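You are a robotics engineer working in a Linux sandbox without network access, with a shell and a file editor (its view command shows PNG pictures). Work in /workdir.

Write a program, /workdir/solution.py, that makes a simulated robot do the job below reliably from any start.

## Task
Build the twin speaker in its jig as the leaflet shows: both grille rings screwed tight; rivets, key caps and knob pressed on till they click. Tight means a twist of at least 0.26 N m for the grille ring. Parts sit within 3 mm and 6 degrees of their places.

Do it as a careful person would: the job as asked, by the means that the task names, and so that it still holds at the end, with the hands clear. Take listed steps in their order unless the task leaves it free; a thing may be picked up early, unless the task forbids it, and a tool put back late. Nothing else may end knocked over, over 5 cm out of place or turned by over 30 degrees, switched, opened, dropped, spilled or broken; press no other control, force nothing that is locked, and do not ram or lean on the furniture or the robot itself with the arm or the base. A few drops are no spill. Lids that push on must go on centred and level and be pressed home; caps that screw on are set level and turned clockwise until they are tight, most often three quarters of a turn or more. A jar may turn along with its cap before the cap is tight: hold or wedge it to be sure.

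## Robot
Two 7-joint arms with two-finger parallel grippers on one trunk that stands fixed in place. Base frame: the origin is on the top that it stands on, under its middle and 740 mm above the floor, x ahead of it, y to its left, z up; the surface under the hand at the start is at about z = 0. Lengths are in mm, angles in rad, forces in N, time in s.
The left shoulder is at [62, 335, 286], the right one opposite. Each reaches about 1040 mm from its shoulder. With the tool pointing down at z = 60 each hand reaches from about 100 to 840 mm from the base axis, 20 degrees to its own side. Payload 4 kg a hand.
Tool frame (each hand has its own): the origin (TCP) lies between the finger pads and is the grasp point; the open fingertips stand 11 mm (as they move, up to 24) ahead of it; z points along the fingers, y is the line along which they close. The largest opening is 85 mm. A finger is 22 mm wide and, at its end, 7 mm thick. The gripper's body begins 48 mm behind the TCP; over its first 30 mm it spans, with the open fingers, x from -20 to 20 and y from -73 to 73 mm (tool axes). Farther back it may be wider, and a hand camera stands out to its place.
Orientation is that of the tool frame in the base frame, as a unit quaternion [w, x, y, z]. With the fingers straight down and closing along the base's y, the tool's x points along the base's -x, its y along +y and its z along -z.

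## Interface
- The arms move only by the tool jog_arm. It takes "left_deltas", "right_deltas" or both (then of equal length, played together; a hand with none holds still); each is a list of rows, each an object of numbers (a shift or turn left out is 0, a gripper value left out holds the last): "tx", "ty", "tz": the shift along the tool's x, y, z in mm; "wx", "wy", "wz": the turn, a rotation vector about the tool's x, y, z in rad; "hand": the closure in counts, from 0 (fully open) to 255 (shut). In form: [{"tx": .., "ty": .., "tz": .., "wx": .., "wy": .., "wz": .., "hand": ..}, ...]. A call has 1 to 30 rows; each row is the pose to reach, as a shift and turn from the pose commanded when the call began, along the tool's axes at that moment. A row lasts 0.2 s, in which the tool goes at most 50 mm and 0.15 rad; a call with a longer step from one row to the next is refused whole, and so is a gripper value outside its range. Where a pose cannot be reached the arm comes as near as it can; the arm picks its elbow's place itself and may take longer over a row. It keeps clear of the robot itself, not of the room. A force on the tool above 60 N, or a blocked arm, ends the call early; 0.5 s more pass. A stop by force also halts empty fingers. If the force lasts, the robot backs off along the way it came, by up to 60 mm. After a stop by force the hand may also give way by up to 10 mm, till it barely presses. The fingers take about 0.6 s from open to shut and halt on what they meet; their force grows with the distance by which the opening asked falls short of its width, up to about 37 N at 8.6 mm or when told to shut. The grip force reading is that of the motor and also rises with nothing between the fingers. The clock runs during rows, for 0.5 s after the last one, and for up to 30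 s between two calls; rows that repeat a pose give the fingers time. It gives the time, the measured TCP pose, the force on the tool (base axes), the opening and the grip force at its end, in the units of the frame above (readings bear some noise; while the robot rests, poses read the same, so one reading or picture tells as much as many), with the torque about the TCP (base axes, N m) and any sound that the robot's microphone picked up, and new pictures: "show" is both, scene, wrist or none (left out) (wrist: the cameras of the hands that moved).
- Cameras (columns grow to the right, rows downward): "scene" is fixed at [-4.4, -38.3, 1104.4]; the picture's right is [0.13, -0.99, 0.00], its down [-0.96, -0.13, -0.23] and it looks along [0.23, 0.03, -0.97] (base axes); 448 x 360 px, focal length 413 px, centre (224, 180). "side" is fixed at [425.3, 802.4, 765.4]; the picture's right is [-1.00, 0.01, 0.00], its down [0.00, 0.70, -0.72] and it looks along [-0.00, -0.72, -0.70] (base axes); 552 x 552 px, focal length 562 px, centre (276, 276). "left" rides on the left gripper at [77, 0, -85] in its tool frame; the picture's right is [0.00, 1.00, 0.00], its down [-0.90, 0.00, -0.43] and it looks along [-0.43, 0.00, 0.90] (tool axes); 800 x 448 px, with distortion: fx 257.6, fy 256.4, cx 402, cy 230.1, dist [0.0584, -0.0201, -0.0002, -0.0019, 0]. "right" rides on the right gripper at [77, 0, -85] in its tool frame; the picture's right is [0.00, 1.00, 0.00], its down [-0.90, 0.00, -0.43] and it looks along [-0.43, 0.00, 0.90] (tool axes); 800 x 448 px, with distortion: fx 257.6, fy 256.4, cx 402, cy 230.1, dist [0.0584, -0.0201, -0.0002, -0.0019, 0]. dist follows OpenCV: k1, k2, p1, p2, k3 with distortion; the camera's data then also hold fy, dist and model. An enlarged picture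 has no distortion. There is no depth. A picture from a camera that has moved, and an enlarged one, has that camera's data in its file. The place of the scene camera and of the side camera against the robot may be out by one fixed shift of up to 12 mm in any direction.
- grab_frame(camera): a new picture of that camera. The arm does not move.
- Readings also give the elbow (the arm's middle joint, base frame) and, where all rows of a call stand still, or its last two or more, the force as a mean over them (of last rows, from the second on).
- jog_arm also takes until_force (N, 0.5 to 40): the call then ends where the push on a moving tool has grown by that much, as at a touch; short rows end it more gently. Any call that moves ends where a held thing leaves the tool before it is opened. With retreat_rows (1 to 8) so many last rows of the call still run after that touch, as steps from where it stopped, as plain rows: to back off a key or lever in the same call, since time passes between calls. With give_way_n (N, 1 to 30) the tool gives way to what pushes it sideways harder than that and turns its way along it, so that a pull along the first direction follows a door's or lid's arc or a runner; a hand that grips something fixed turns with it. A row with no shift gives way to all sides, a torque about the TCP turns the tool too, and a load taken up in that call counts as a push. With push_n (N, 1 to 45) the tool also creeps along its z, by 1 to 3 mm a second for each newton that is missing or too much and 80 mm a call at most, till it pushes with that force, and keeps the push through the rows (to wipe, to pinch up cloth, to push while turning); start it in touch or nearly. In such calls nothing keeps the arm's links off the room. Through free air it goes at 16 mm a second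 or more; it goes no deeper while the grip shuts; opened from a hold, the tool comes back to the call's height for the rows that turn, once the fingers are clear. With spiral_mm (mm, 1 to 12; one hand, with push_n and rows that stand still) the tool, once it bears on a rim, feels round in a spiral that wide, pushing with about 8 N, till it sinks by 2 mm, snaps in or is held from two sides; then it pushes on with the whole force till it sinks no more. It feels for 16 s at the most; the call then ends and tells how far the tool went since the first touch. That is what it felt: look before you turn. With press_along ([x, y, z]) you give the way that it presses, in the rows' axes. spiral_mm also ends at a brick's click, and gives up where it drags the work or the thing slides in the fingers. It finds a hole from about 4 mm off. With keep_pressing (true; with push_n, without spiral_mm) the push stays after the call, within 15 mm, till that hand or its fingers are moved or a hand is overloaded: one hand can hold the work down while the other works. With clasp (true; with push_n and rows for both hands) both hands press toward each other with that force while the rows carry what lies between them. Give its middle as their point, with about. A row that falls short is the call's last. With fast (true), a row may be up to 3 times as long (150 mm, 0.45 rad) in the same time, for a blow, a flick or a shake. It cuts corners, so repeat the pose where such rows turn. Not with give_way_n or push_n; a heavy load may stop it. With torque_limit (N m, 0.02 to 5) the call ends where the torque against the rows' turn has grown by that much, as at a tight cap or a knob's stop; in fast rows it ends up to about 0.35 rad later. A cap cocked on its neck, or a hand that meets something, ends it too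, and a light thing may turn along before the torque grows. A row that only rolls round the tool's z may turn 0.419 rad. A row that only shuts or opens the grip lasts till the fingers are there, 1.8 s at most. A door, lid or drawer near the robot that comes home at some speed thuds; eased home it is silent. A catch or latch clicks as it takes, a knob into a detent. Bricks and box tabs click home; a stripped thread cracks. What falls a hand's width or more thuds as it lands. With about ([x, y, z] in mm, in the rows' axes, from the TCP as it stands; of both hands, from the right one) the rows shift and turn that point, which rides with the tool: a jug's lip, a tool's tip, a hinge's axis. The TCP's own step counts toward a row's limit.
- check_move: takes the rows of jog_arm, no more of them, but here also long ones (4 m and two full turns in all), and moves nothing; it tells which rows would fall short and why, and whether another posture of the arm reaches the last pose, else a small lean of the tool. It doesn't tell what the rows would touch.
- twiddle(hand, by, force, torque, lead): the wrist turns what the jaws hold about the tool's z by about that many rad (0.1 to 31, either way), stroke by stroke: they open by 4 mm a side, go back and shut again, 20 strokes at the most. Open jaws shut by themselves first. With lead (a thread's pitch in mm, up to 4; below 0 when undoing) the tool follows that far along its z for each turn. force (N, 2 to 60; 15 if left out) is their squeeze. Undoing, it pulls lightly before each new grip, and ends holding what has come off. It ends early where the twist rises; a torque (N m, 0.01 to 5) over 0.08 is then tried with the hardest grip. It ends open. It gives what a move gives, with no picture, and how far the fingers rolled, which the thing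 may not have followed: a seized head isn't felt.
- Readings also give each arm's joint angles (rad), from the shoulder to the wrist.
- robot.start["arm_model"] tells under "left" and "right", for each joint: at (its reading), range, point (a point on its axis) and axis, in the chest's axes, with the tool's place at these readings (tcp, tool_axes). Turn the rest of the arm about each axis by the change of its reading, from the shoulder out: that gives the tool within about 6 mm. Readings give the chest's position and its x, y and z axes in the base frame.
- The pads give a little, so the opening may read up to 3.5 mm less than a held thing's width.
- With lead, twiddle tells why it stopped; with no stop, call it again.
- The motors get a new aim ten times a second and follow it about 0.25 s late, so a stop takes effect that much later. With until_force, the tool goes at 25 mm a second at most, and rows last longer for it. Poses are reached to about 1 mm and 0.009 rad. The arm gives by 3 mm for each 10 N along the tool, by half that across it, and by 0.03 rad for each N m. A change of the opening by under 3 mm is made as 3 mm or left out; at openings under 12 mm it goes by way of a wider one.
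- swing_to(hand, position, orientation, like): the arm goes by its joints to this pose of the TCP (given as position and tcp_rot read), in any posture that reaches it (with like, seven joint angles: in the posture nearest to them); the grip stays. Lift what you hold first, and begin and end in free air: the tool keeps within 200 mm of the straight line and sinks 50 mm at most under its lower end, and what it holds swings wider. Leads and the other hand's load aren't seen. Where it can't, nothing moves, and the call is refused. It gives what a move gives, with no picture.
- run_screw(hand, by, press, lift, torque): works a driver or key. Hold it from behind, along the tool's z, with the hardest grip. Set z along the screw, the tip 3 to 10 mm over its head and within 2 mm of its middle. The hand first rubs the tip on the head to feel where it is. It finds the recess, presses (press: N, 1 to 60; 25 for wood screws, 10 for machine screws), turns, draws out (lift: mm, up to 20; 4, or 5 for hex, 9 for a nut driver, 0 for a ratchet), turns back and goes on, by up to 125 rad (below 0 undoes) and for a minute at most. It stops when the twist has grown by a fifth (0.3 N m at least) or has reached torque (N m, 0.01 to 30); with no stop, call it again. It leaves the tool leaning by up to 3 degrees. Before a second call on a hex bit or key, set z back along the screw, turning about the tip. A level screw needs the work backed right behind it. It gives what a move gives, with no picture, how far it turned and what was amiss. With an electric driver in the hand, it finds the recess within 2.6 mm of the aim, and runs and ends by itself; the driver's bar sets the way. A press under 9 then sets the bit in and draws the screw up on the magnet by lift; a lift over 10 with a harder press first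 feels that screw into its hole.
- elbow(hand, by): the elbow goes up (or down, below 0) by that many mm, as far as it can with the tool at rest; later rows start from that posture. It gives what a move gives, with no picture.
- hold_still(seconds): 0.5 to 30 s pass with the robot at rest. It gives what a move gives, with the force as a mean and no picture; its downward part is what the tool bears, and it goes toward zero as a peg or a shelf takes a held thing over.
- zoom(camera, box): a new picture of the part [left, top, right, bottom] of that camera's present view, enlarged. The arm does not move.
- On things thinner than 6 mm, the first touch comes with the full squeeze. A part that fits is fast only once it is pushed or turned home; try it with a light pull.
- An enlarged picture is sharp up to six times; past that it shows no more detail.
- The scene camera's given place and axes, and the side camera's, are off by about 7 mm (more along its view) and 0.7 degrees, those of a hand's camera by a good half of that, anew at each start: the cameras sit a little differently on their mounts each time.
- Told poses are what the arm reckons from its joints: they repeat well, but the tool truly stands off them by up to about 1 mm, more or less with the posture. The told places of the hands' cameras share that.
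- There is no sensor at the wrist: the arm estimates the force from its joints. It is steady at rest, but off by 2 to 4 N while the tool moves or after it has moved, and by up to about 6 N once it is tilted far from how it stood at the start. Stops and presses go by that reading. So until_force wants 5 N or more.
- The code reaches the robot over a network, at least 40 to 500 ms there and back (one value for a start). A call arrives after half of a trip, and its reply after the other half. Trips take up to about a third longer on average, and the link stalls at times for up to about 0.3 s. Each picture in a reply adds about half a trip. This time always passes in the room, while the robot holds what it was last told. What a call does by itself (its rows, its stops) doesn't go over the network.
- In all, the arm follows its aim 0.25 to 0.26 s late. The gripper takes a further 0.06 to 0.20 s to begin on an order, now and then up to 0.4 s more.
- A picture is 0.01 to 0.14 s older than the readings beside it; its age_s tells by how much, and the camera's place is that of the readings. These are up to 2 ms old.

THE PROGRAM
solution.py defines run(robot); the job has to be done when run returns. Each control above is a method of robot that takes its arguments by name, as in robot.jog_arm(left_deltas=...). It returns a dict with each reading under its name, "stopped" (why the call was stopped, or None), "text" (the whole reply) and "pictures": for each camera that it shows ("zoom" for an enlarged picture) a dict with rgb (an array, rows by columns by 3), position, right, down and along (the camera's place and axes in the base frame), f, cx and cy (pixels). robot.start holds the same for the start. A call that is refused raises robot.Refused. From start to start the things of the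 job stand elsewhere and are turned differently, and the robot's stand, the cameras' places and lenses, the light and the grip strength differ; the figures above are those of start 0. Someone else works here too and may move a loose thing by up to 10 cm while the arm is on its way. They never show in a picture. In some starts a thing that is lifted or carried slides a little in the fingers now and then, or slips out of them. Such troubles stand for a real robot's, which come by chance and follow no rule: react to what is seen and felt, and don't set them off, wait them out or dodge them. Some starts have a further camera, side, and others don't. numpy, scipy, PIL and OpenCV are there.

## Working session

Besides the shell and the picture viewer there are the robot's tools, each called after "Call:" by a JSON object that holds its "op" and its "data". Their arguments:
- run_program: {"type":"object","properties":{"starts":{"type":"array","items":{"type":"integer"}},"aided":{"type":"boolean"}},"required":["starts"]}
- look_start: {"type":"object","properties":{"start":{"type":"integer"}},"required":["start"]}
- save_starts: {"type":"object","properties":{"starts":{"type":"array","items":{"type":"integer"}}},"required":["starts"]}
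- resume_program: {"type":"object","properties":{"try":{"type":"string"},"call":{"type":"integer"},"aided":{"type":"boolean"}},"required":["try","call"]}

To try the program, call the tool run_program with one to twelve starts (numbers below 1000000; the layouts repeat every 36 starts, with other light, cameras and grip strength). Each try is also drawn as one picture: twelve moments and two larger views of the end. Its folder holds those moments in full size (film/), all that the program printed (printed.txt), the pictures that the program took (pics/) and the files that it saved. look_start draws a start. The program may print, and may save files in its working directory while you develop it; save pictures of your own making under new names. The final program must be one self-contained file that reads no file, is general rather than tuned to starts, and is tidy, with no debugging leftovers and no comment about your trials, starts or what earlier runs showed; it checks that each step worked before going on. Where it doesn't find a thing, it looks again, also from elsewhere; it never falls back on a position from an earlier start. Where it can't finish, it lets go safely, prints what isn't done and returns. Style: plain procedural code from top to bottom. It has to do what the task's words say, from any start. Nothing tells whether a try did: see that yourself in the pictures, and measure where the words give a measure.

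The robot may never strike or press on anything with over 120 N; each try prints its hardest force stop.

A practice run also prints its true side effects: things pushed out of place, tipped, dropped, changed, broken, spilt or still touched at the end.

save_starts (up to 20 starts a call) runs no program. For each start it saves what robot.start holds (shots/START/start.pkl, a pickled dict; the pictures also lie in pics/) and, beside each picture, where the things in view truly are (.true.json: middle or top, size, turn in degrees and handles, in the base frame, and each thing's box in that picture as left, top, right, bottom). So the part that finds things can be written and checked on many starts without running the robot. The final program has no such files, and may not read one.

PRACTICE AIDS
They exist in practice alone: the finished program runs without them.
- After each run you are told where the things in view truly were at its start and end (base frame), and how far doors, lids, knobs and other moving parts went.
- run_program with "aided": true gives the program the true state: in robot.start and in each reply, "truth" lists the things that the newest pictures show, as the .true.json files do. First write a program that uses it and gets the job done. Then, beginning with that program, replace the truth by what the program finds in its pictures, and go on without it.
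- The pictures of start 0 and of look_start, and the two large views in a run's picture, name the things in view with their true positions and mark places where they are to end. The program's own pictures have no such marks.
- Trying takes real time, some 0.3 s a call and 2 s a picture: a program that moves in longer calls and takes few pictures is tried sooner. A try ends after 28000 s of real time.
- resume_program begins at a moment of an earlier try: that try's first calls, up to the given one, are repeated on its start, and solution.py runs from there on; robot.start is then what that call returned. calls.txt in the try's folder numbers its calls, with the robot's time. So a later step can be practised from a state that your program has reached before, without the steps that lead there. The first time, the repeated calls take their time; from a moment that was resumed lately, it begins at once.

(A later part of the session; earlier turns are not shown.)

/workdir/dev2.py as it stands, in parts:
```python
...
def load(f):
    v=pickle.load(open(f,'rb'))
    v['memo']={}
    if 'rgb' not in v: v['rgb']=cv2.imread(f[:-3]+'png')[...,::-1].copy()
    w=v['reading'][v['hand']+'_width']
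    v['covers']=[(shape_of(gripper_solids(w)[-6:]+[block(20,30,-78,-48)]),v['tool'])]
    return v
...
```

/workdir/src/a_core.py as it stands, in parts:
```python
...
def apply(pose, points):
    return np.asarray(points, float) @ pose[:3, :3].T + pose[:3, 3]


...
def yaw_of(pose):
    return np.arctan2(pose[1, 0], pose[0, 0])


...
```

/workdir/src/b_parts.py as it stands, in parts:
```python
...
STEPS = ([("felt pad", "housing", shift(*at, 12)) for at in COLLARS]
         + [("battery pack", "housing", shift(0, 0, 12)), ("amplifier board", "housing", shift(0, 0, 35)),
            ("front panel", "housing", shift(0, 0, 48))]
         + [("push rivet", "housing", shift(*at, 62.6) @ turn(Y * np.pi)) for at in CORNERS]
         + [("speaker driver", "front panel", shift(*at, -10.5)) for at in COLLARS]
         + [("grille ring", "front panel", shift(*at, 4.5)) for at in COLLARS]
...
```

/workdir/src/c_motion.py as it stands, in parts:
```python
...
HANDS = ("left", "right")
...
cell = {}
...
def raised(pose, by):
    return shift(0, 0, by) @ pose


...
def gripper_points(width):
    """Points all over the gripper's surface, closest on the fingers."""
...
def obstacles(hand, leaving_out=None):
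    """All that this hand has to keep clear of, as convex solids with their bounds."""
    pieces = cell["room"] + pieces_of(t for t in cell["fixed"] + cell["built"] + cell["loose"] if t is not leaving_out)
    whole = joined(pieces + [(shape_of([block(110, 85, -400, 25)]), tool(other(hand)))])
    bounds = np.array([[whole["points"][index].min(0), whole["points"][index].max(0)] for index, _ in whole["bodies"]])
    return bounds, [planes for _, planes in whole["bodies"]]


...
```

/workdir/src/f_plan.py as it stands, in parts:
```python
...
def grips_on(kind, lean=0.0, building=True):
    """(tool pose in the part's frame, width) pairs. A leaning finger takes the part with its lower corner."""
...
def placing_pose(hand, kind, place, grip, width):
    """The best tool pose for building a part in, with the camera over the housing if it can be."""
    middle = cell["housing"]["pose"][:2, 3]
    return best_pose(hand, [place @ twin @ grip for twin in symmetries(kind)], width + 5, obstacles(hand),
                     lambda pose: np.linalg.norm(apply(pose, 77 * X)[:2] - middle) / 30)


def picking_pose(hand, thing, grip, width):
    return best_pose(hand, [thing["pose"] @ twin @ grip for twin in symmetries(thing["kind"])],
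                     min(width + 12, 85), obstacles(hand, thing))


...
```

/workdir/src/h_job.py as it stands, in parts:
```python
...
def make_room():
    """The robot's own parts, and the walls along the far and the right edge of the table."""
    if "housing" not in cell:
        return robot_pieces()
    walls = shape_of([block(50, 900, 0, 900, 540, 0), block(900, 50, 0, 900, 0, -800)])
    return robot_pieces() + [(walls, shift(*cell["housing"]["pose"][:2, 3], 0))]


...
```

```bash
cd /workdir && cat src/d_look.py src/g_hand.py src/h_job.py dbg.py build.sh x3.py
```

```text
# ---------------------------------------------------------------- the hand cameras

def finger_shape(width):
    """The finger pads as the hand's camera sees them."""
    tip, angles = tip_of(width), np.linspace(0, np.pi / 2, 6)
    corner = np.stack([6.8 + 4.2 * np.cos(angles), tip - 6 + 6 * np.sin(angles)], 1)
    outline = np.vstack([[[11, tip - 37.4]], corner, (corner * [-1, 1])[::-1], [[-11, tip - 37.4]]])
    solids, lines = [], []
    for side in (1, -1):
        inner, seam, outer = (np.insert(outline, 1, side * (width / 2 + depth), 1) for depth in (0, 1.44, 6.53))
        solids.append(np.vstack([inner, outer]))
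        lines += [seam[:7], outer[:7], np.array([seam[0], outer[0]])]
    return shape_of(solids, (), lines)


def view_from(hand, picture):
    return {"hand": hand, "tool": tool(hand), "pose": tool(hand) @ cell["mount"][hand], "rgb": picture["rgb"],
            "f": picture["f"], "fy": picture.get("fy", picture["f"]), "cx": picture["cx"], "cy": picture["cy"],
            "dist": picture.get("dist"), "memo": {}, "covers": [(shape_of(gripper_solids(read(hand, "width"))[6:]), tool(hand))]}


def enlarge(hand, middle, power):
    half = np.array([400, 224]) / np.clip(power, 1, 6)
    middle = np.clip(middle, half, [800, 448] - half)
    box = [float(v) for v in np.r_[middle - half, middle + half]]
    return view_from(hand, cell["robot"].zoom(camera=hand, box=box)["pictures"]["zoom"])


def look(hand, points, margin):
    """An enlarged picture that holds these points, with a margin in mm round them."""
    lens = view_from(hand, cell["lens"][hand])
    around = margin * np.array([X, -X, Y, -Y]) @ lens["pose"][:3, :3].T
    pixels = project(lens, (np.reshape(points, (-1, 1, 3)) + around).reshape(-1, 3))
    low, high = np.clip(pixels.min(0), 0, [800, 448]), np.clip(pixels.max(0), 0, [800, 448])
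    return enlarge(hand, (low + high) / 2, np.min([800, 448] / np.maximum(high - low, 1)))


def looking_at(point, distance, yaw, lean=0.0):
    """The tool pose whose camera sees the point straight along the tool's z."""
    return pointing_down(point, yaw, lean) @ shift(-77, 0, 85 - distance)


def points_of(thing):
    return apply(thing["pose"], SHAPES[thing["kind"]]["points"])


def sighting(shape, poses, view, span, step, freedom):
    """Fit a shape, and give some of its points with the pixels where they show."""
    pose, found = refine(shape, search(shape, poses, view, span, step), [view], freedom, (6, 4, 3, 2, 2))
    points = edge_points(shape, pose, view, 120)[0]
    return {"view": view, "points": points, "pixels": project(view, apply(pose, points)), "found": found}


def solve_mount(housings, fingers, housing):
    """The camera's place on the hand, and the housing's, that explain the good sightings best."""
    housings, fingers = ([s for s in group if s["found"] > 0.88 * max(t["found"] for t in group)] for group in (housings, fingers))

    def errors(x):
        mount, place = nudged(MOUNT, x[:6]), nudged(housing, [*x[6:9], 0, 0, x[9]])
        gaps = [project(dict(s["view"], pose=s["view"]["tool"] @ mount), apply(place, s["points"])) - s["pixels"] for s in housings]
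        gaps += [project(dict(s["view"], pose=mount), s["points"]) - s["pixels"] for s in fingers]
        return np.r_[np.vstack(gaps).ravel(), x[:6] / [2, 2, 2, 0.004, 0.004, 0.004], 3 * place[2, 3]]

    x = least_squares(errors, np.zeros(10), x_scale=[1, 1, 1, 0.01, 0.01, 0.01, 1, 1, 1, 0.01], loss="soft_l1").x
    return nudged(MOUNT, x[:6]), nudged(housing, [*x[6:9], 0, 0, x[9]])


def fit_mount(housing_views, finger_views, housing):
    """Fit the housing and the fingers, coarsely and then finely. Also gives the worst share of edges found."""
    mount, pads = MOUNT, finger_shape(85.2)
    for span, steps in ((20, (-1, 0, 1)), (6, (0,)), (3, (0,))):
        poses = [housing @ flat_pose(0, 0, 6 * i, 0.02 * j) for i in steps for j in steps]
        housings = [sighting(SHAPES["housing"], poses, dict(view, pose=view["tool"] @ mount), span, max(span / 12, 0.75),
                             [4, 4, 4, 0.007, 0.007, 0.01]) for view in housing_views]
        poses = [shift(0, 0, z) for z in np.arange(-4, 5) * span / 10]
        fingers = [sighting(pads, poses, dict(view, pose=mount, covers=[]), span / 2, max(span / 30, 0.3),
                            [2, 2, 2, 0.005, 0.005, 0.01]) for view in finger_views]
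        mount, housing = solve_mount(housings, fingers, housing)
        log('calib', np.array([s['found'] for s in housings+fingers]), (inverse(MOUNT)@mount)[:3,3], 1e3*rotvec(inverse(MOUNT)@mount), housing[:3,3], round(1e3*yaw_of(housing),1))  #DBG
    return mount, housing, min(np.median([s["found"] for s in group]) for group in (housings, fingers))


def calibrate(hand):
    """Learn how the camera sits on the hand, from the housing seen from several sides and from the fingers."""
    housing = cell["housing"]
    toward = housing["pose"][:3, 3] - shoulder(hand)
    housing_views, finger_views = [], []
    for rolls in ((-2.3, -0.9, 0.7, 2.3), (1.5, 0, -1.5)):
        for k, roll in enumerate(rolls):
            pose = looking_at(apply(housing["pose"], 35 * Z), (340, 230)[k % 2], np.arctan2(toward[1], toward[0]) + np.pi + roll)
            if travel(hand, pose @ shift(25, 0, 0)):
                housing_views.append(look(hand, points_of(housing), 15))
                if k % 2 == 0:
                    finger_views.append(look(hand, apply(tool(hand), finger_shape(85.2)["points"]), 4))
        if len(housing_views) >= 3 and finger_views:
            mount, pose, found = fit_mount(housing_views, finger_views, housing["pose"])
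            if found > 0.7:
                cell["mount"][hand], housing["pose"] = mount, pose
                return True
    return False


# ---------------------------------------------------------------- taking and placing

def pieces_round(thing, reach):
    others = [t for t in cell["fixed"] + cell["built"] + cell["loose"] if t is not thing]
    return near_pieces(cell["room"] + pieces_of(others), middle_of(thing), reach)


def take(plan):
    """Look at a part from two places, and close the fingers on it. Tells whether they hold it."""
    hand, thing, width = plan["hand"], plan["thing"], plan["width"]
    kind, opening = thing["kind"], min(plan["width"] + 12, 85)
    grasp = thing["pose"] @ plan["grip"]
    points, solids = gripper_points(opening), obstacles(hand)
    vantages = [raised(grasp, 70 + LOOKS[kind][2] / 2) @ shift(-back, 0, 0) for back in (65, 35, 0)]
    vantage = next((v for v in vantages if joints_for(hand, v) is not None and clearance(apply(v, points), solids, 15) >= 15), vantages[-1])
    if not travel(hand, vantage):
        return False
    known = pieces_round(thing, LOOKS[kind][2] + 80)
    views = [look(hand, points_of(thing), 14)]
    score, pose = fit_part(kind, [thing["pose"] @ turn(Z * by) for by in (0, -0.04, 0.04)[:1 + 2 * bool(LOOKS[kind][4])]], views, known, 8)
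    keep(f'take{len(cell["built"])}a', views[0]); log('look1', kind, round(score, 2), pose[:3, 3] - thing['pose'][:3, 3])  #DBG
    if score < 0.5:
        return False
    thing["pose"] = pose
    move(hand, raised(pose @ plan["grip"], 35), opening)
    views.append(look(hand, points_of(thing), 6))
    pose, found = refine(SHAPES[kind], pose, [dict(view, covers=view["covers"] + known) for view in views], freedom_of(kind, pose, 1.0))
    score = likeness(kind, pose, views[1], known) * refine(SHAPES[kind], pose, [dict(views[1], covers=views[1]["covers"] + known)], [0.1] * 3 + [0] * 3, (2,))[1]
    keep(f'take{len(cell["built"])}b', views[1]); log('look2', kind, round(found, 2), round(score, 2), pose[:3, 3] - thing['pose'][:3, 3], pose[:3, 3])  #DBG
    if score < 0.45:
        return False
    thing["pose"] = pose
    grasp = pose @ plan["grip"]
    stopped = move(hand, grasp, pace=4, until_force=9)["stopped"]
    log('down', stopped, (inverse(grasp) @ tool(hand))[:3, 3]); brief(hand)  #DBG
    if stopped:
        move(hand, raised(grasp, 40))
        return False
    reached = tool(hand)
    held = set_fingers(hand, 0)
    brief(hand)  #DBG
    grip = inverse(reached) @ pose
    cell["loose"] = [t for t in cell["loose"] if t is not thing]
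    cell["held"][hand] = {"kind": kind, "grip": shift(0, -(grip @ plan["grip"])[1, 3], 0) @ grip, "width": width, "read": held}
    move(hand, raised(grasp, 30), pace=10)
    brief(hand)  #DBG
    return True


def fit_held(hand):
    """See how the part sits in the fingers. Gives the share of its edges that were found."""
    held = cell["held"][hand]
    tip = shift(0, 0, tip_of(held["width"]) - 4)
    shape = joined([(SHAPES[held["kind"]], inverse(tip) @ held["grip"])])
    frame = tool(hand) @ tip
    view = look(hand, apply(frame, shape["points"]), 6)
    keep(f'held{len(cell["built"])}', view)  #DBG
    pose, found = refine(shape, search(shape, [frame], view, 4, 0.4, (frame[:3, 0], frame[:3, 1])), [view], [3, 1, 3, 0.01, 0.03, 0.03])
    log('held loose', round(found, 2), (inverse(frame) @ pose)[:3, 3], 1e3 * rotvec(inverse(frame) @ pose))  #DBG
    pose, found = refine(shape, frame, [view], [2, 0.5, 0.1, 0.002, 0.005, 0.03], (8, 6, 4, 3, 2, 2))
    log('held tight', round(found, 2), (inverse(frame) @ pose)[:3, 3], 1e3 * rotvec(inverse(frame) @ pose))  #DBG
    held["grip"] = inverse(tool(hand)) @ pose @ inverse(tip) @ held["grip"]
    return found


def locate(hand, base, near):
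    """See afresh where a thing that is built in stands, from the hand's present place."""
    view = look(hand, [near, apply(tool(hand), [60, 0, 40])], 45)
    others = [thing for thing in [cell["housing"]] + cell["built"] if thing is not base]
    view["covers"] += pieces_of(others)
    if cell["held"][hand]:
        view["covers"].append((SHAPES[cell["held"][hand]["kind"]], tool(hand) @ cell["held"][hand]["grip"]))
    keep(f'base{len(cell["built"])}', view)  #DBG
    pose, found = refine(SHAPES[base["kind"]], base["pose"], [view], [1, 1, 0.7, 0.001, 0.001, 0.006], (5, 4, 3, 2, 2), 1200)
    log('locate', base['kind'], round(found, 2), (inverse(base['pose']) @ pose)[:3, 3], 1e3 * rotvec(inverse(base['pose']) @ pose), pose[:3, 3])  #DBG
    if found > 0.55:
        base["pose"] = flat_pose(*pose[:3, 3], yaw_of(pose))
    return found


def base_of(name):
    return next(thing for thing in [cell["housing"]] + cell["built"] if thing["kind"] == name)


# ---------------------------------------------------------------- the job

def make_room():
    """The robot's own parts, and the walls along the far and the right edge of the table."""
    if "housing" not in cell:
        return robot_pieces()
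    walls = shape_of([block(50, 900, 0, 900, 540, 0), block(900, 50, 0, 900, 0, -800)])
    return robot_pieces() + [(walls, shift(*cell["housing"]["pose"][:2, 3], 0))]


def begin(robot):
    start = robot.start
    cell.clear()
    cell.update(robot=robot, reading=start, mount=dict.fromkeys(HANDS, MOUNT), samples=dict.fromkeys(HANDS, 1),
                held=dict.fromkeys(HANDS), fixed=[], built=[], loose=[], gain={}, table=[(0, -700), (760, 700)])
    cell["shoulder"] = {hand: np.array(start["arm_model"][hand]["point"][0]) * [1, 1, 0] + start["chest position"] for hand in HANDS}
    cell["lens"] = {hand: dict(start["pictures"][hand], rgb=None) for hand in HANDS}
    cell["aim"] = {hand: tool(hand) for hand in HANDS}
    cell["room"] = make_room()
    for hand in HANDS:
        move(hand, raised(tool(hand), max(345 - tool(hand)[2, 3], 0)))
        swing(hand, rest_pose(hand))


def get_bearings():
    views = []
    for hand in HANDS:
        mine = survey_views(hand, [(330, 330), (600, 330), (560, 60), (330, 60)], 430)
        cell["gain"][hand] = white_balance(mine)
        views += mine
        if "housing" not in cell:
            found = find_kind("housing", mine, cell["room"])
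            pose = found[0]["pose"]
            cell["housing"] = {"kind": "housing", "pose": flat_pose(*pose[:3, 3], wrap(yaw_of(pose), np.pi))}
            cell["fixed"] = [cell["housing"]]
        calibrate(hand)
        park(hand)
    housing = cell["housing"]["pose"]
    for view in views:
        view["pose"] = view["tool"] @ cell["mount"][view["hand"]]
    [keep(f's{k}', v) for k, v in enumerate(views)]  #DBG
    cell["table"] = [(0, housing[1, 3] - 660), (housing[0, 3] + 460, housing[1, 3] + 660)]
    cell["room"] = make_room()
    cell["fixed"] += [{"kind": "jig", "pose": housing}, find_leaflet([v for v in views if v["pose"][0, 3] > 500], housing)]
    return sort_out(views)


import pickle, time, base64, zlib
LOG = open('log.txt', 'w', buffering=1)
np.set_printoptions(precision=2, suppress=True, linewidth=170, legacy='1.25')
def log(*a): print(f"[{cell['reading']['clock']:.0f} #{CALLS[0]}]", *a, file=LOG)
CALLS = [0]
KEPT = {}
def keep(name, view):
    KEPT[name] = KEPT.get(name, 0) + 1
    name += '' if KEPT[name] == 1 else f'_{KEPT[name]}'
    ok, png = cv2.imencode('.png', view['rgb'][..., ::-1])
    pickle.dump({k: v for k, v in view.items() if k in ('hand','tool','pose','f','fy','cx','cy','dist')} | {'reading': {k: v for k, v in cell['reading'].items() if k not in ('pictures', 'truth')}, 'state': state()}, open(name + '.pkl', 'wb'))
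    open(name + '.png', 'wb').write(png.tobytes())
def state():
    return {k: v for k, v in cell.items() if k not in ('robot', 'reading', 'room')}
def checkpoint(name):
    pickle.dump((CALLS[0], state()), open(f'cp_{name}.pkl', 'wb')); log('checkpoint', name)
def brief(h):
    r = cell['reading']
    log(' ', h, r[h+'_position'], 'F', r[h+'_contact_force'], 'T', r[h+'_torque'], 'w', r[h+'_width'], r[h+'_finger_force'], 'stop', r['stopped'], extra(r))
def extra(r):
    return [l for l in r['text'].split('\n') if not l.startswith(('clock', 'left_', 'right_', 'chest', 'left joints', 'right joints')) and l.strip()]
class Counted:
    def __init__(self, robot): self.r = robot; self.start = robot.start; self.Refused = robot.Refused
    def __getattr__(self, name):
        def call(**kw):
            CALLS[0] += 1
            try: r = getattr(self.r, name)(**kw)
            except self.Refused as e:
                log('REFUSED', name, e); raise
            if name not in ('zoom', 'grab_frame', 'check_move') and (r['stopped'] or extra(r)): log('   >>', name, r['stopped'], [k for k in r if not k.startswith(('left_','right_','chest')) and k not in ('stopped','text','pictures','clock')], extra(r))
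            return r
        return call
def restore(robot, blob):
    n, st = pickle.loads(zlib.decompress(base64.b64decode(blob)))
    CALLS[0] = n
    cell.clear(); cell.update(st); cell.update(robot=Counted(robot), reading=robot.start); cell['room'] = make_room()
#!/bin/bash
# build.sh x.py [checkpoint.pkl] : test build
cat src/*.py dbg.py > solution.py
if [ -n "$2" ]; then python3 -c "
import base64,zlib,pickle,sys
b=open('$2','rb').read(); print('BLOB =',repr(base64.b64encode(zlib.compress(b)).decode())); print('resume at call',pickle.loads(b)[0],file=sys.stderr)" >> solution.py; fi
cat $1 >> solution.py
cd /tmp && python3 -c "exec(open('/workdir/solution.py').read())"
def simple_place(hand, step):
    kind, on, seat = step
    base = base_of(on); held = cell['held'][hand]
    cost, pose = placing_pose(hand, kind, base['pose'] @ seat, inverse(held['grip']), held['width'])
    twin = inverse(base['pose'] @ seat) @ pose @ held['grip']
    up = max(62 - (base['pose'] @ seat)[2, 3], 22)
    log('place cost', cost, travel(hand, raised(pose, up))); brief(hand)
    fit_held(hand); locate(hand, base, (base['pose'] @ seat)[:3, 3])
    goal = base['pose'] @ seat @ twin @ inverse(held['grip'])
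    move(hand, raised(goal, 14), pace=10); log('above', (inverse(raised(goal, 14)) @ tool(hand))[:3, 3])
    move(hand, raised(goal, -4), pace=1, until_force=6); log('touch', (inverse(goal) @ tool(hand))[:3, 3]); brief(hand)
    set_fingers(hand, held['width'] + 5); brief(hand)
    thing = {'kind': kind, 'pose': base['pose'] @ seat}
    cell['held'][hand] = None; cell['built'].append(thing)
    move(hand, raised(goal, up + 15), pace=10); brief(hand)
    locate(hand, thing, thing['pose'][:3, 3])
def run(robot):
    begin(Counted(robot))
    log(get_bearings()); checkpoint('0')
    for step in STEPS[:5]:
        place = base_of(step[1])['pose'] @ step[2]
        t = time.process_time()
        plans = sorted((p for th in cell['loose'] if th['kind'] == step[0] for p in direct_plans(th, place)), key=lambda p: p['cost'])
        log('plans', [(p['hand'], round(p['cost'], 1), p['width']) for p in plans], time.process_time() - t)
        hand = plans[0]['hand']; park(other(hand))
        if not take(plans[0]): return
        simple_place(hand, step); checkpoint(len(cell['built']))
```

```bash
cd /workdir && cat src/e_find.py dev2.py
```

```text
# ---------------------------------------------------------------- finding things

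def white_balance(views):
    """Gains that give the blue mat its usual colour."""
    pixels = np.vstack([cv2.blur(view["rgb"].astype(np.float32), (5, 5))[::4, ::4].reshape(-1, 3) for view in views])
    bluish = np.log((pixels[:, 2] + 4) / (pixels[:, 0] + 4))
    split = (np.percentile(bluish, 10) + 3 * np.percentile(bluish, 88)) / 4
    return np.float32([70, 90, 115]) / np.median(pixels[bluish > split], 0)


def colour_mask(view, colour):
    if "colours" not in view["memo"]:
        levels = np.log(cv2.GaussianBlur(view["rgb"].astype(np.float32), (0, 0), 1.0) * cell["gain"][view["hand"]] + 4)
        red, blue, light = levels[..., 0] - levels[..., 1], levels[..., 2] - levels[..., 1], np.exp(levels.mean(2))
        view["memo"]["colours"] = {
            "teal": (red < -0.38) & (blue > 0.03) & (blue < 0.33), "green": (red < -0.2) & (blue < 0.0), "blue": blue > 0.4,
            "orange": (red > 0.3) & (blue < -0.25), "red": (red > 0.35) & (blue > -0.2), "yellow": (blue < -0.45) & (red < 0.3),
            "light": (light > 128) & (np.abs(red + 0.03) < 0.11) & (np.abs(blue - 0.03) < 0.12),
            "grey": (light > 100) & (np.abs(red + 0.06) < 0.1) & (np.abs(blue - 0.07) < 0.11),
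            "dark": (light < 40) | (light < 64) & (red > -0.18) & (blue > -0.02) & (blue < 0.2)}
    return view["memo"]["colours"][colour]


def silhouette(view, pieces, margin=0):
    """The pixels that these (shape, pose) pairs fill, widened by a margin in pixels."""
    mask = np.zeros(view["rgb"].shape[:2], np.uint8)
    for shape, pose in pieces:
        points = apply(pose, shape["points"])
        pixels, ahead = project(view, points), apply(inverse(view["pose"]), points)[:, 2] > 15
        for index, _ in shape["bodies"]:
            if ahead[index].sum() > 2:
                cv2.fillConvexPoly(mask, cv2.convexHull(np.rint(pixels[index][ahead[index]]).astype(np.int32)), 1)
    return cv2.dilate(mask, np.ones((2 * margin + 1, 2 * margin + 1), np.uint8)) > 0


def patches(view, kind, known):
    """Places (x, y, yaw) where a patch of this kind's colour and size shows, apart from the known pieces."""
    colour, half_x, half_y, height, _ = LOOKS[kind]
    step = np.clip(min(half_x, half_y) / 6, 1.25, 4)
    mask = (colour_mask(view, colour) & ~silhouette(view, known + view["covers"], 2)).astype(np.uint8)
    (x0, y0), (x1, y1) = cell["table"]
    eye = view["pose"][:3, 3]
    low, high = np.maximum([x0, y0], eye[:2] - 1.3 * eye[2]), np.minimum([x1, y1], eye[:2] + 1.3 * eye[2])
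    if np.any(high - low < 10 * step):
        return []
    grid = np.stack(np.meshgrid(np.arange(low[0], high[0], step), np.arange(low[1], high[1], step), [height]), -1)[:, :, 0]
    pixels = project(view, grid)
    plan = (sample(mask * 255, pixels) > 127) & in_picture(view, pixels, 0)
    outlines = cv2.findContours(plan.astype(np.uint8), cv2.RETR_EXTERNAL, cv2.CHAIN_APPROX_SIMPLE)[0]
    if colour in ("teal", "green", "orange"):
        outlines = [cv2.convexHull(outline) for outline in outlines]
    filled = cv2.drawContours(np.zeros(plan.shape, np.uint8), outlines, -1, 1, -1)
    depth = cv2.distanceTransform(filled, cv2.DIST_L2, 5) * step
    least = min(half_x, half_y)
    count, labels = cv2.connectedComponents((depth > 0.6 * least).astype(np.uint8))
    places = []
    for label in range(1, count):
        core = labels == label
        if depth[core].max() < 1.45 * least + 2:
            (x, y), (along, across), angle = cv2.minAreaRect(grid[core][:, :2].astype(np.float32))
            if abs(max(along, across) - min(along, across) - 2 * abs(half_x - half_y)) < 0.7 * max(half_x, half_y) + 12:
                places.append((x, y, np.radians(angle) + np.pi / 2 * ((along > across) != (half_x > half_y))))
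    return places


def resting_poses(kind, x, y, yaw):
    """The ways that a part may rest round a patch."""
    if LOOKS[kind][4]:
        quarters = {"amplifier board": 4, "felt pad": 2}.get(kind, 1)
        return [flat_pose(x, y, 0, yaw + k * np.pi / 2 + by) for k in range(quarters) for by in np.array([-4, 0, 4]) / LOOKS[kind][2]]
    if kind != "push rivet":
        return [shift(x, y, 0)]
    return [shift(x, y, 0)] + [flat_pose(x, y, height, yaw) @ turn(Y * tilt) @ shift(0, 0, -7)
                               for yaw in np.arange(12) * np.pi / 6 for tilt, height in ((np.pi / 2, 7), (1.27, 8.7))]


def freedom_of(kind, pose, lift=0.0):
    """How far a resting part may be off along and about its axes."""
    if pose[2, 2] < 0.9:
        return [1.5, 3, 3, 0.2, 0.15, 0]
    return [3, 3, lift, 0, 0, 0.1 * bool(LOOKS[kind][4])]


def likeness(kind, pose, view, known):
    """From 0 to 1, how well the colours in and round a part's outline agree with it."""
    shape, free = SHAPES[kind], ~silhouette(view, known + view["covers"], 1)
    inside = silhouette(view, [(shape, pose)])
    band = silhouette(view, [(shape, pose)], 2 + int(0.12 * np.sqrt(inside.sum()))) & ~silhouette(view, [(shape, pose)], 1)
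    mask = colour_mask(view, LOOKS[kind][0])
    if (inside & free).sum() < 25 or not (band & free).any():
        return 0.0
    expected = {"amplifier board": 0.2, "grille ring": 0.25, "front panel": 0.6, "knob": 0.45, "white key cap": 0.55, "felt pad": 0.7}.get(kind, 0.8)
    return min(mask[inside & free].mean() / expected, 1) * (1 - mask[band & free].mean())


def fit_part(kind, starts, views, known, span):
    """The best fit of a part near any of the starting poses, and its score from 0 to 1."""
    shape = SHAPES[kind]
    views = [dict(view, covers=view["covers"] + known) for view in views]
    first = views[0]
    step = max(np.linalg.norm(starts[0][:3, 3] - first["pose"][:3, 3]) / first["f"] * 1.5, span / 14)
    best = (0.0, starts[0])
    for _, pose in ranked(shape, starts, first, span, step)[:4]:
        pose, found = refine(shape, pose, views, freedom_of(kind, pose), (4, 3, 2, 2), 300)
        score = found * np.mean([likeness(kind, pose, view, known) for view in views]) * (1 if pose[2, 2] > 0.9 else 0.92)
        if score > best[0]:
            best = (score, pose)
    return best


def near_pieces(pieces, point, reach):
    return [(shape, pose) for shape, pose in pieces
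            if np.linalg.norm(apply(pose, shape["points"])[:, :2] - point[:2], axis=1).min() < reach]


def find_kind(kind, views, known):
    """All that looks like this kind in the pictures, the likeliest first."""
    size = max(LOOKS[kind][1:3])
    sightings = [(np.array(place), view) for view in views for place in patches(view, kind, known)]
    sightings.sort(key=lambda s: np.linalg.norm(s[0][:2] - s[1]["pose"][:2, 3])
                   + 600 * np.mean(~uncovered(s[1], circle(1.3 * size, 0, *s[0][:2]), s[1]["covers"])) ** 0.25)
    things, tried = [], []
    for place, view in sightings:
        if sum(np.linalg.norm(place[:2] - spot) < size for spot in tried) > 1 or any(
                np.linalg.norm(place[:2] - t["pose"][:2, 3]) < size + 4 and t["score"] > 0.6 for t in things):
            continue
        tried.append(place[:2])
        seeing = [view] + [v for p, v in sightings if v is not view and np.linalg.norm(p[:2] - place[:2]) < size + 4][:1]
        score, pose = fit_part(kind, resting_poses(kind, *place), seeing, near_pieces(known, place, size + 120), 5 + size / 6)
        things.append({"kind": kind, "pose": pose, "score": score})
    things.sort(key=lambda t: -t["score"])
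    return [t for k, t in enumerate(things)
            if all(np.linalg.norm(middle_of(t) - middle_of(u)) > 1.6 * min(LOOKS[kind][1:3]) for u in things[:k])]


def middle_of(thing):
    points = SHAPES[thing["kind"]]["points"]
    return apply(thing["pose"], (points.min(0) + points.max(0)) / 2)


def find_leaflet(views, housing):
    """The leaflet leans somewhere behind the housing: find where its white margin stands out best."""
    up, across = np.array([0.49, 0, 0.87]), np.linspace(-200, 200, 15)[:, None] * Y
    sides = np.vstack([side * Y + np.linspace(15, 150, 8)[:, None] * up / 211 for side in (1, -1)])
    inside = np.vstack([across + 6 * up, sides * [211, 206, 211]])
    outside = np.vstack([across - 7 * X, sides * [211, 220, 211]])
    places = np.stack(np.meshgrid(np.arange(140, 340, 4), np.arange(-120, 121, 6), [0]), -1).reshape(-1, 1, 3) + housing[:3, 3]
    best = (-np.inf, None)
    for yaw in np.arange(-0.21, 0.22, 0.03):
        scores = 0
        for view in views:
            pixels = [project(view, places + apply(turn(Z * yaw), points)) for points in (inside, outside)]
            white = cv2.GaussianBlur(colour_mask(view, "light").astype(np.float32), (0, 0), 2)
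            seen = in_picture(view, pixels[0]) & in_picture(view, pixels[1])
            scores = scores + ((sample(white, pixels[0]) - sample(white, pixels[1])) * seen).sum(1)
        if scores.max() > best[0]:
            best = (scores.max(), flat_pose(*places[scores.argmax(), 0], yaw))
    return {"kind": "leaflet", "pose": best[1], "score": best[0] / len(inside)}


def survey_views(hand, places, height):
    views = []
    for x, y in places:
        if travel(hand, looking_at((x, y * SIDE[hand], 0), height, np.pi)):
            views.append(enlarge(hand, (400, 140), 1.6))
    return views


def wanted(kind):
    return sum(step[0] == kind for step in STEPS) - sum(thing["kind"] == kind for thing in cell["built"])


def sort_out(views):
    """Find the loose parts in the pictures, the large ones first. Tells whether all were there."""
    known = cell["room"] + pieces_of(cell["fixed"] + cell["built"])
    cell["loose"] = []
    for kind in LOOKS:
        count = wanted(kind) if kind != "rack" else 1
        if kind != "housing" and count:
            things = [thing for thing in find_kind(kind, views, known)[:count] if thing["score"] > 0.45]
            cell["loose"] += things
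            known = known + pieces_of(things)
    log('survey', [(t['kind'], middle_of(t).round().tolist(), round(float(t['score']), 2)) for t in cell['loose']])  #DBG
    return all(sum(thing["kind"] == kind for thing in cell["loose"]) == wanted(kind) for kind in GRIPS)
import pickle,glob,sys,time,json
for f in sorted(glob.glob('src/*.py')): exec(compile(open(f).read(),f,'exec'))
np.set_printoptions(precision=2,suppress=True,linewidth=170)
def load(f):
    v=pickle.load(open(f,'rb'))
    v['memo']={}
    if 'rgb' not in v: v['rgb']=cv2.imread(f[:-3]+'png')[...,::-1].copy()
    w=v['reading'][v['hand']+'_width']
    v['covers']=[(shape_of(gripper_solids(w)[-6:]+[block(20,30,-78,-48)]),v['tool'])]
    return v
def draw(view,items,gain=1.0):
    im=np.clip(view['rgb']*float(gain),0,255).astype(np.uint8).copy()
    for shape,pose in items:
        P,N,_=edge_points(shape,pose,view,900)
        if len(P)==0: continue
        uv=project(view,apply(pose,P)); gap,cl=nearest_edges(view,uv,N,2)
        for (u,v),g,c in zip(uv,gap,cl):
            im[int(round(v)),int(round(u))]=(0,255,0) if abs(g)<2 and c>.15 else (255,0,0)
    return im
def montage(ims,cols=2,out='v/a.png',scale=1):
    h=max(i.shape[0] for i in ims); w=max(i.shape[1] for i in ims)
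    M=np.zeros((h*((len(ims)+cols-1)//cols),w*cols,3),np.uint8)
    for k,i in enumerate(ims): M[(k//cols)*h:(k//cols)*h+i.shape[0],(k%cols)*w:(k%cols)*w+i.shape[1]]=i
    if scale!=1: M=cv2.resize(M,None,fx=scale,fy=scale,interpolation=cv2.INTER_AREA)
    cv2.imwrite(out,M[...,::-1])
def truth(s):
    seen={}
    for f in glob.glob(f'shots/{s%36}/pics/*.true.json'):
        for t in json.load(open(f))['things']: seen[(t['name'],tuple(t['centre']))]=t
    return list(seen.values())
def log(*a): print(*a)
def survey_views(s,run='012'):
    m,H=pickle.load(open(f'cal{s}.pkl','rb'))
    vs=[load(f) for f in sorted(glob.glob(f'runs/{run}_start{s}/s_*.pkl'))]
    for v in vs: v['pose']=v['tool']@m[v['hand']]
    return vs,H
YAWFIX={'battery pack':90,'felt pad':90,'amplifier board':90,'front panel':-90}
def truepose(t): return flat_pose(t['centre'][0],t['centre'][1],0,np.radians(t['yaw']+YAWFIX.get(t['name'],0)))
class FakeRobot: pass
def offline(s):
    r=FakeRobot(); r.start=pickle.load(open(f'shots/{s%36}/start.pkl','rb'))
    cell.clear()
    cell.update(robot=r, reading=r.start, mount=dict.fromkeys(HANDS, MOUNT), samples=dict.fromkeys(HANDS, 1), held=dict.fromkeys(HANDS), fixed=[], built=[], loose=[])
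    cell['shoulder']={h:np.array([60,330*SIDE[h],286.]) for h in HANDS}; cell['room']=robot_pieces()
COUNT={'felt pad':2,'grille ring':2,'speaker driver':2,'push rivet':4}
```

```bash
cd /workdir && ls runs/013_start0 | head -50; cat runs/013_start0/log.txt | cut -c1-400; cat runs/013_start0/printed.txt | tail -20; tail -5 runs/013_start0/calls.txt
```

```text
calls.txt
cp_0.pkl
film
film.png
log.txt
pics
printed.txt
s0.pkl
s0.png
s1.pkl
s1.png
s2.pkl
s2.png
s3.pkl
s3.png
s4.pkl
s4.png
s5.pkl
s5.png
s6.pkl
s6.png
s7.pkl
s7.png
solution.py
[59 #22] calib [0.95 0.94 0.92 0.92 0.94 0.94] [-2.14 -1.48  8.3 ] [  0.78 -10.33 -13.03] [310.27 -10.22   0.19] -1.7
[59 #22] calib [0.93 0.94 0.92 0.93 0.94 0.94] [-2.18 -1.46  8.3 ] [  0.87 -10.25 -13.47] [310.27 -10.22   0.19] -1.5
[59 #22] calib [0.93 0.94 0.92 0.93 0.94 0.94] [-2.18 -1.46  8.3 ] [  0.87 -10.23 -13.49] [310.27 -10.22   0.19] -1.5
[108 #41] calib [0.9  0.86 0.9  0.94 0.88 0.85] [-2.12  0.79 -1.98] [14.43  0.14 -3.18] [309.64 -10.31   0.24] -0.5
[108 #41] calib [0.9  0.87 0.89 0.95 0.87 0.84] [-2.16  0.86 -1.99] [15.11  0.24 -3.64] [309.61 -10.36   0.04] -0.1
[108 #41] calib [0.9  0.87 0.88 0.95 0.87 0.84] [-2.16  0.87 -1.99] [15.14  0.24 -3.65] [309.61 -10.36   0.04] -0.1
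[120 #42] survey [('front panel', [546.0, 371.0, 6.0], 0.91), ('rack', [450.0, -95.0, 8.0], 0.77), ('amplifier board', [450.0, 134.0, 14.0], 0.93), ('grille ring', [556.0, -287.0, 10.0], 0.99), ('grille ring', [406.0, -303.0, 10.0], 0.96), ('battery pack', [297.0, 313.0, 10.0], 0.98), ('speaker driver', [417.0, -44.0, 16.0], 0.94), ('speaker driver', [500.0, -112.0, 16.0], 0.88), ('felt pad', [295
[120 #42] True
[120 #42] checkpoint 0
[120 #42] plans [] 0.16422946299999808
Traceback (most recent call last):
  File "solution.py", line 1133, in run
    hand = plans[0]['hand']; park(other(hand))
           ~~~~~^^^
IndexError: list index out of range
38 102.2 s zoom
39 102.7 s zoom
40 108.4 s swing_to
41 108.8 s zoom
42 120.0 s swing_to
```

View /workdir/start0/pics/000_side.png

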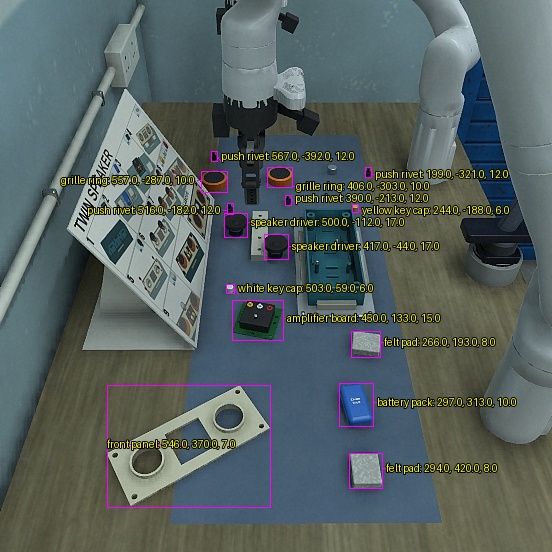

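```bash
cd /workdir && cat > t11.py <<'EOF'
from dev2 import *
import dev2
def fake(cp, rd):
    n, st = pickle.load(open(cp,'rb'))
    cell.clear(); cell.update(st); cell['reading']=pickle.load(open(rd,'rb'))['reading']; cell['room']=make_room()
fake('runs/013_start0/cp_0.pkl','runs/013_start0/s0.pkl')
for t in cell['loose']: print(t['kind'], t['pose'][:3,3], round(yaw_of(t['pose']),2), round(t['score'],2))
step=STEPS[0]; place=cell['housing']['pose']@step[2]
for th in cell['loose']:
    if th['kind']==step[0]:
        for hand in HANDS:
            for grip,width in grips_on(th['kind']):
                c,p=picking_pose(hand,th,grip,width); c2,p2=placing_pose(hand,th['kind'],place,grip,width)
                print(hand,width,c,c2)
                pts=gripper_points(width+5); b,pl=obstacles(hand)
                P=apply(raised(p2,3),pts)
                print([ (k,round(float((P@pl[k][:,:3].T+pl[k][:,3]).max(1).min()),1)) for k in range(len(pl)) if (P@pl[k][:,:3].T+pl[k][:,3]).max(1).min()<4])
EOF
python3 t11.py
```

```text
front panel [545.68 370.9    0.  ] 2.13 0.91
rack [449.6  -95.15   0.  ] 3.14 0.77
amplifier board [450.06 133.62   0.  ] 1.33 0.93
grille ring [ 556.37 -287.09    0.  ] 0.0 0.99
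grille ring [ 405.74 -302.54    0.  ] 0.0 0.96
battery pack [297.49 312.95   0.  ] 1.72 0.98
speaker driver [416.56 -43.64   0.  ] 0.0 0.94
speaker driver [ 499.73 -112.41    0.  ] 0.0 0.88
felt pad [295.15 420.26   0.  ] 1.61 0.83
felt pad [266.65 193.08   0.  ] -0.18 0.8
red key cap [ 478.38 -233.31    0.  ] 0.0 1.0
yellow key cap [ 243.62 -187.57    0.  ] 0.0 0.88
knob [ 281.59 -333.06    0.  ] 0.0 0.93
white key cap [503.    58.59   0.  ] 0.0 0.92
push rivet [ 565.88 -392.12    0.  ] 0.0 0.8
push rivet [ 389.03 -212.16    0.  ] 0.0 0.79
push rivet [ 198.42 -320.72    0.  ] 0.0 0.73
push rivet [ 515.77 -182.16    0.  ] 0.0 0.71
left 46 inf inf
[(38, -0.6), (39, -0.6)]
left 46 inf inf
[(38, -0.6), (39, -0.6)]
left 40 inf inf
[(38, -0.8), (39, -0.8)]
left 40 inf inf
[(38, -0.8), (39, -0.8)]
right 46 inf inf
[(38, -0.6), (39, -0.6)]
right 46 inf inf
[(38, -0.6), (39, -0.6)]
right 40 inf inf
[(38, -0.8), (39, -0.8)]
right 40 inf inf
[(38, -0.8), (39, -0.8)]
left 46 inf inf
[(38, -0.6), (39, -0.6)]
left 46 inf inf
[(38, -0.6), (39, -0.6)]
left 40 inf inf
[(38, -0.8), (39, -0.8)]
left 40 inf inf
[(38, -0.8), (39, -0.8)]
right 46 3.0391424466419257 inf
[(38, -0.6), (39, -0.6)]
right 46 3.0391424466419257 inf
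[(38, -0.6), (39, -0.6)]
right 40 3.590863810009393 inf
[(38, -0.8), (39, -0.8)]
right 40 3.590863810009393 inf
[(38, -0.8), (39, -0.8)]
```

```bash
cd /workdir && python3 -c "
import pickle
s=pickle.load(open('shots/0/start.pkl','rb'))
for k,v in s['arm_model']['left'].items(): print(k,v)
print(s['text'][:1500])
"; cat t6.py; python3 t6.py | head -80
```

```text
at [0.31433, 0.46373, -0.40719, 1.46608, 0.18762, 1.25, 2.39913]
range [[-3.05433, 3.05433], [-2.19911, 2.19911], [-3.05433, 3.05433], [0.03491, 2.53073], [-3.05433, 3.05433], [-2.04204, 2.04204], [-3.05433, 3.05433]]
point [[60.0, 330.0, -128.3], [61.7, 335.1, 0.0], [153.1, 312.1, 188.2], [238.6, 278.1, 377.5], [380.5, 139.5, 313.0], [454.5, 71.5, 279.6], [454.4, 71.3, 112.2]]
axis [[0.0, 0.0, -1.0], [0.3092, 0.951, 0.0], [0.4253, -0.1383, 0.8944], [0.6207, 0.7638, -0.1771], [0.6995, -0.6415, -0.3149], [0.6759, 0.737, -0.0001], [0.0003, -0.0004, -1.0]]
slides [False, False, False, False, False, False, False]
tcp [454.4, 71.2, -29.9]
tool_axes [[-1.0, -0.0002, -0.0002], [-0.0002, 1.0, -0.0004], [0.0003, -0.0004, -1.0]]
clock: 0.0
left_position: [454.6, 71.0, 255.9]
left_tcp_rot: [0.0, 0.0, 1.0, 0.0]
left_contact_force: [0.0, 0.0, 0.0]
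left_torque: [0.0, 0.0, 0.0]
left_width: 85.2
left_finger_force: 0.0
left_joint angles: [0.314, 0.464, -0.407, 1.466, 0.187, 1.25, 2.4]
left_elbow: [239.1, 278.0, 663.0]
right_position: [471.1, -270.0, 269.7]
right_tcp_rot: [0.0, 0.001, 1.0, 0.0]
right_contact_force: [0.0, 0.0, 0.0]
right_torque: [0.0, 0.0, 0.0]
right_width: 85.2
right_finger_force: 0.0
right_joint angles: [-0.665, 0.696, -1.428, 1.607, 0.693, 1.45, 2.321]
right_elbow: [262.2, -501.8, 613.0]
chest position: [-0.2, 0.2, 285.9]
chest axes: [[1.0, -0.0002, 0.0], [0.0002, 1.0, 0.0], [0.0, 0.0, 1.0]]
from dev2 import *
for s in range(36):
    T=truth(s); out=[]
    for t in T:
        c=np.array(t['centre'])
        d=min(np.hypot(c[0]-60,c[1]-330),np.hypot(c[0]-60,c[1]+330)); p=np.hypot(c[0],c[1])
        if t['tilt']>5: out.append(f"{t['name'].split()[-1]} tilt{t['tilt']}")
        if d<150: out.append(f"{t['name'].split()[-1]} base{d:.0f}")
        if p<135: out.append(f"{t['name'].split()[-1]} post{p:.0f}")
    st=pickle.load(open(f'shots/{s}/start.pkl','rb'))
    print(s,len(T),[int(st['pictures'][h]['rgb'][:200].mean()) for h in HANDS],'; '.join(out))
0 16 [87, 73] rivet tilt180; rivet tilt180; rivet tilt180; rivet tilt180; rivet base139
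1 16 [106, 101] pad base135; rivet tilt180; rivet tilt180; rivet tilt180; rivet tilt180
2 16 [114, 123] pack base126; rivet tilt180; rivet tilt180; rivet tilt180; rivet tilt180
3 16 [97, 103] pad base150; board post114; rivet tilt180; rivet tilt180; rivet tilt180; rivet tilt180; cap post107
4 16 [93, 95] pad base110; rivet tilt180; rivet tilt107; rivet tilt92; rivet tilt180
5 16 [130, 102] driver post130; rivet tilt180; rivet tilt180; rivet tilt180; rivet tilt180
6 16 [112, 94] pad base103; rivet tilt92; rivet tilt180; rivet tilt180; rivet tilt180
7 16 [100, 89] pack base148; rivet tilt180; rivet tilt180; rivet tilt180; rivet tilt180
8 16 [111, 92] rivet tilt180; rivet tilt180; rivet tilt180; rivet tilt180
9 16 [97, 84] pad base117; ring base120; rivet tilt180; rivet tilt180; rivet tilt180; rivet tilt180
10 16 [92, 96] pack base113; rivet tilt180; rivet tilt180; rivet tilt180; rivet tilt180
11 16 [94, 74] pad base136; rivet tilt180; rivet tilt180; rivet tilt180; rivet tilt180
12 16 [84, 86] rivet tilt180; rivet tilt180; rivet tilt180; rivet tilt180; rivet base118
13 0 [98, 89] 
14 16 [99, 79] pack base114; rivet tilt180; rivet tilt180; rivet tilt180; rivet tilt180
15 16 [86, 88] pad base121; ring post118; rivet tilt180; rivet tilt180; rivet tilt180; rivet tilt180
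16 16 [96, 73] pad base133; ring post127; rivet tilt180; rivet tilt180; rivet tilt180; rivet tilt180; rivet post134
17 16 [125, 92] driver base113; rivet tilt180; rivet tilt180; rivet tilt92; rivet tilt180
18 16 [84, 74] pad base138; driver base130; rivet tilt180; rivet tilt107; rivet tilt180; rivet tilt180
19 16 [91, 74] pad base136; rivet tilt180; rivet tilt180; rivet tilt180; rivet tilt180
20 16 [101, 97] rivet tilt180; rivet tilt180; rivet tilt180; rivet tilt180
21 16 [101, 96] pack base107; rivet tilt180; rivet tilt180; rivet tilt180; rivet tilt180
22 16 [127, 96] pack base138; pad base146; ring post110; rivet tilt180; rivet tilt180; rivet tilt180; rivet tilt180
23 16 [117, 106] pack base120; driver base119; rivet tilt180; rivet tilt180; rivet tilt180; rivet tilt180
24 16 [120, 87] pad base127; ring base144; rivet tilt180; rivet tilt180; rivet tilt180; rivet tilt180
25 16 [92, 82] rivet tilt180; rivet tilt180; rivet tilt180; rivet tilt180
26 16 [103, 85] pad base124; rivet tilt180; rivet tilt180; rivet tilt180; rivet tilt180
27 16 [81, 74] pad post123; rivet tilt180; rivet tilt180; rivet tilt180; rivet tilt180
28 16 [108, 87] pad base106; ring base149; rivet tilt180; rivet tilt180; rivet tilt180; rivet tilt180
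29 16 [101, 102] rivet tilt180; rivet tilt180; rivet tilt180; rivet tilt107
30 16 [85, 102] pad base101; rivet tilt180; rivet tilt180; rivet tilt180; rivet tilt180
31 16 [119, 86] pad base134; rivet tilt180; rivet tilt180; rivet tilt180; rivet tilt180; rivet base102
32 16 [114, 122] driver base133; rivet tilt180; rivet tilt180; rivet tilt180; rivet tilt180
33 16 [108, 90] pad base112; rivet tilt180; rivet tilt180; rivet tilt180; rivet tilt180; rivet base137
34 16 [88, 63] pack base102; rivet tilt180; rivet tilt180; rivet tilt180; rivet tilt180
35 16 [106, 84] pack base135; pad base106; rivet tilt180; rivet tilt180; rivet tilt180; rivet tilt180
```

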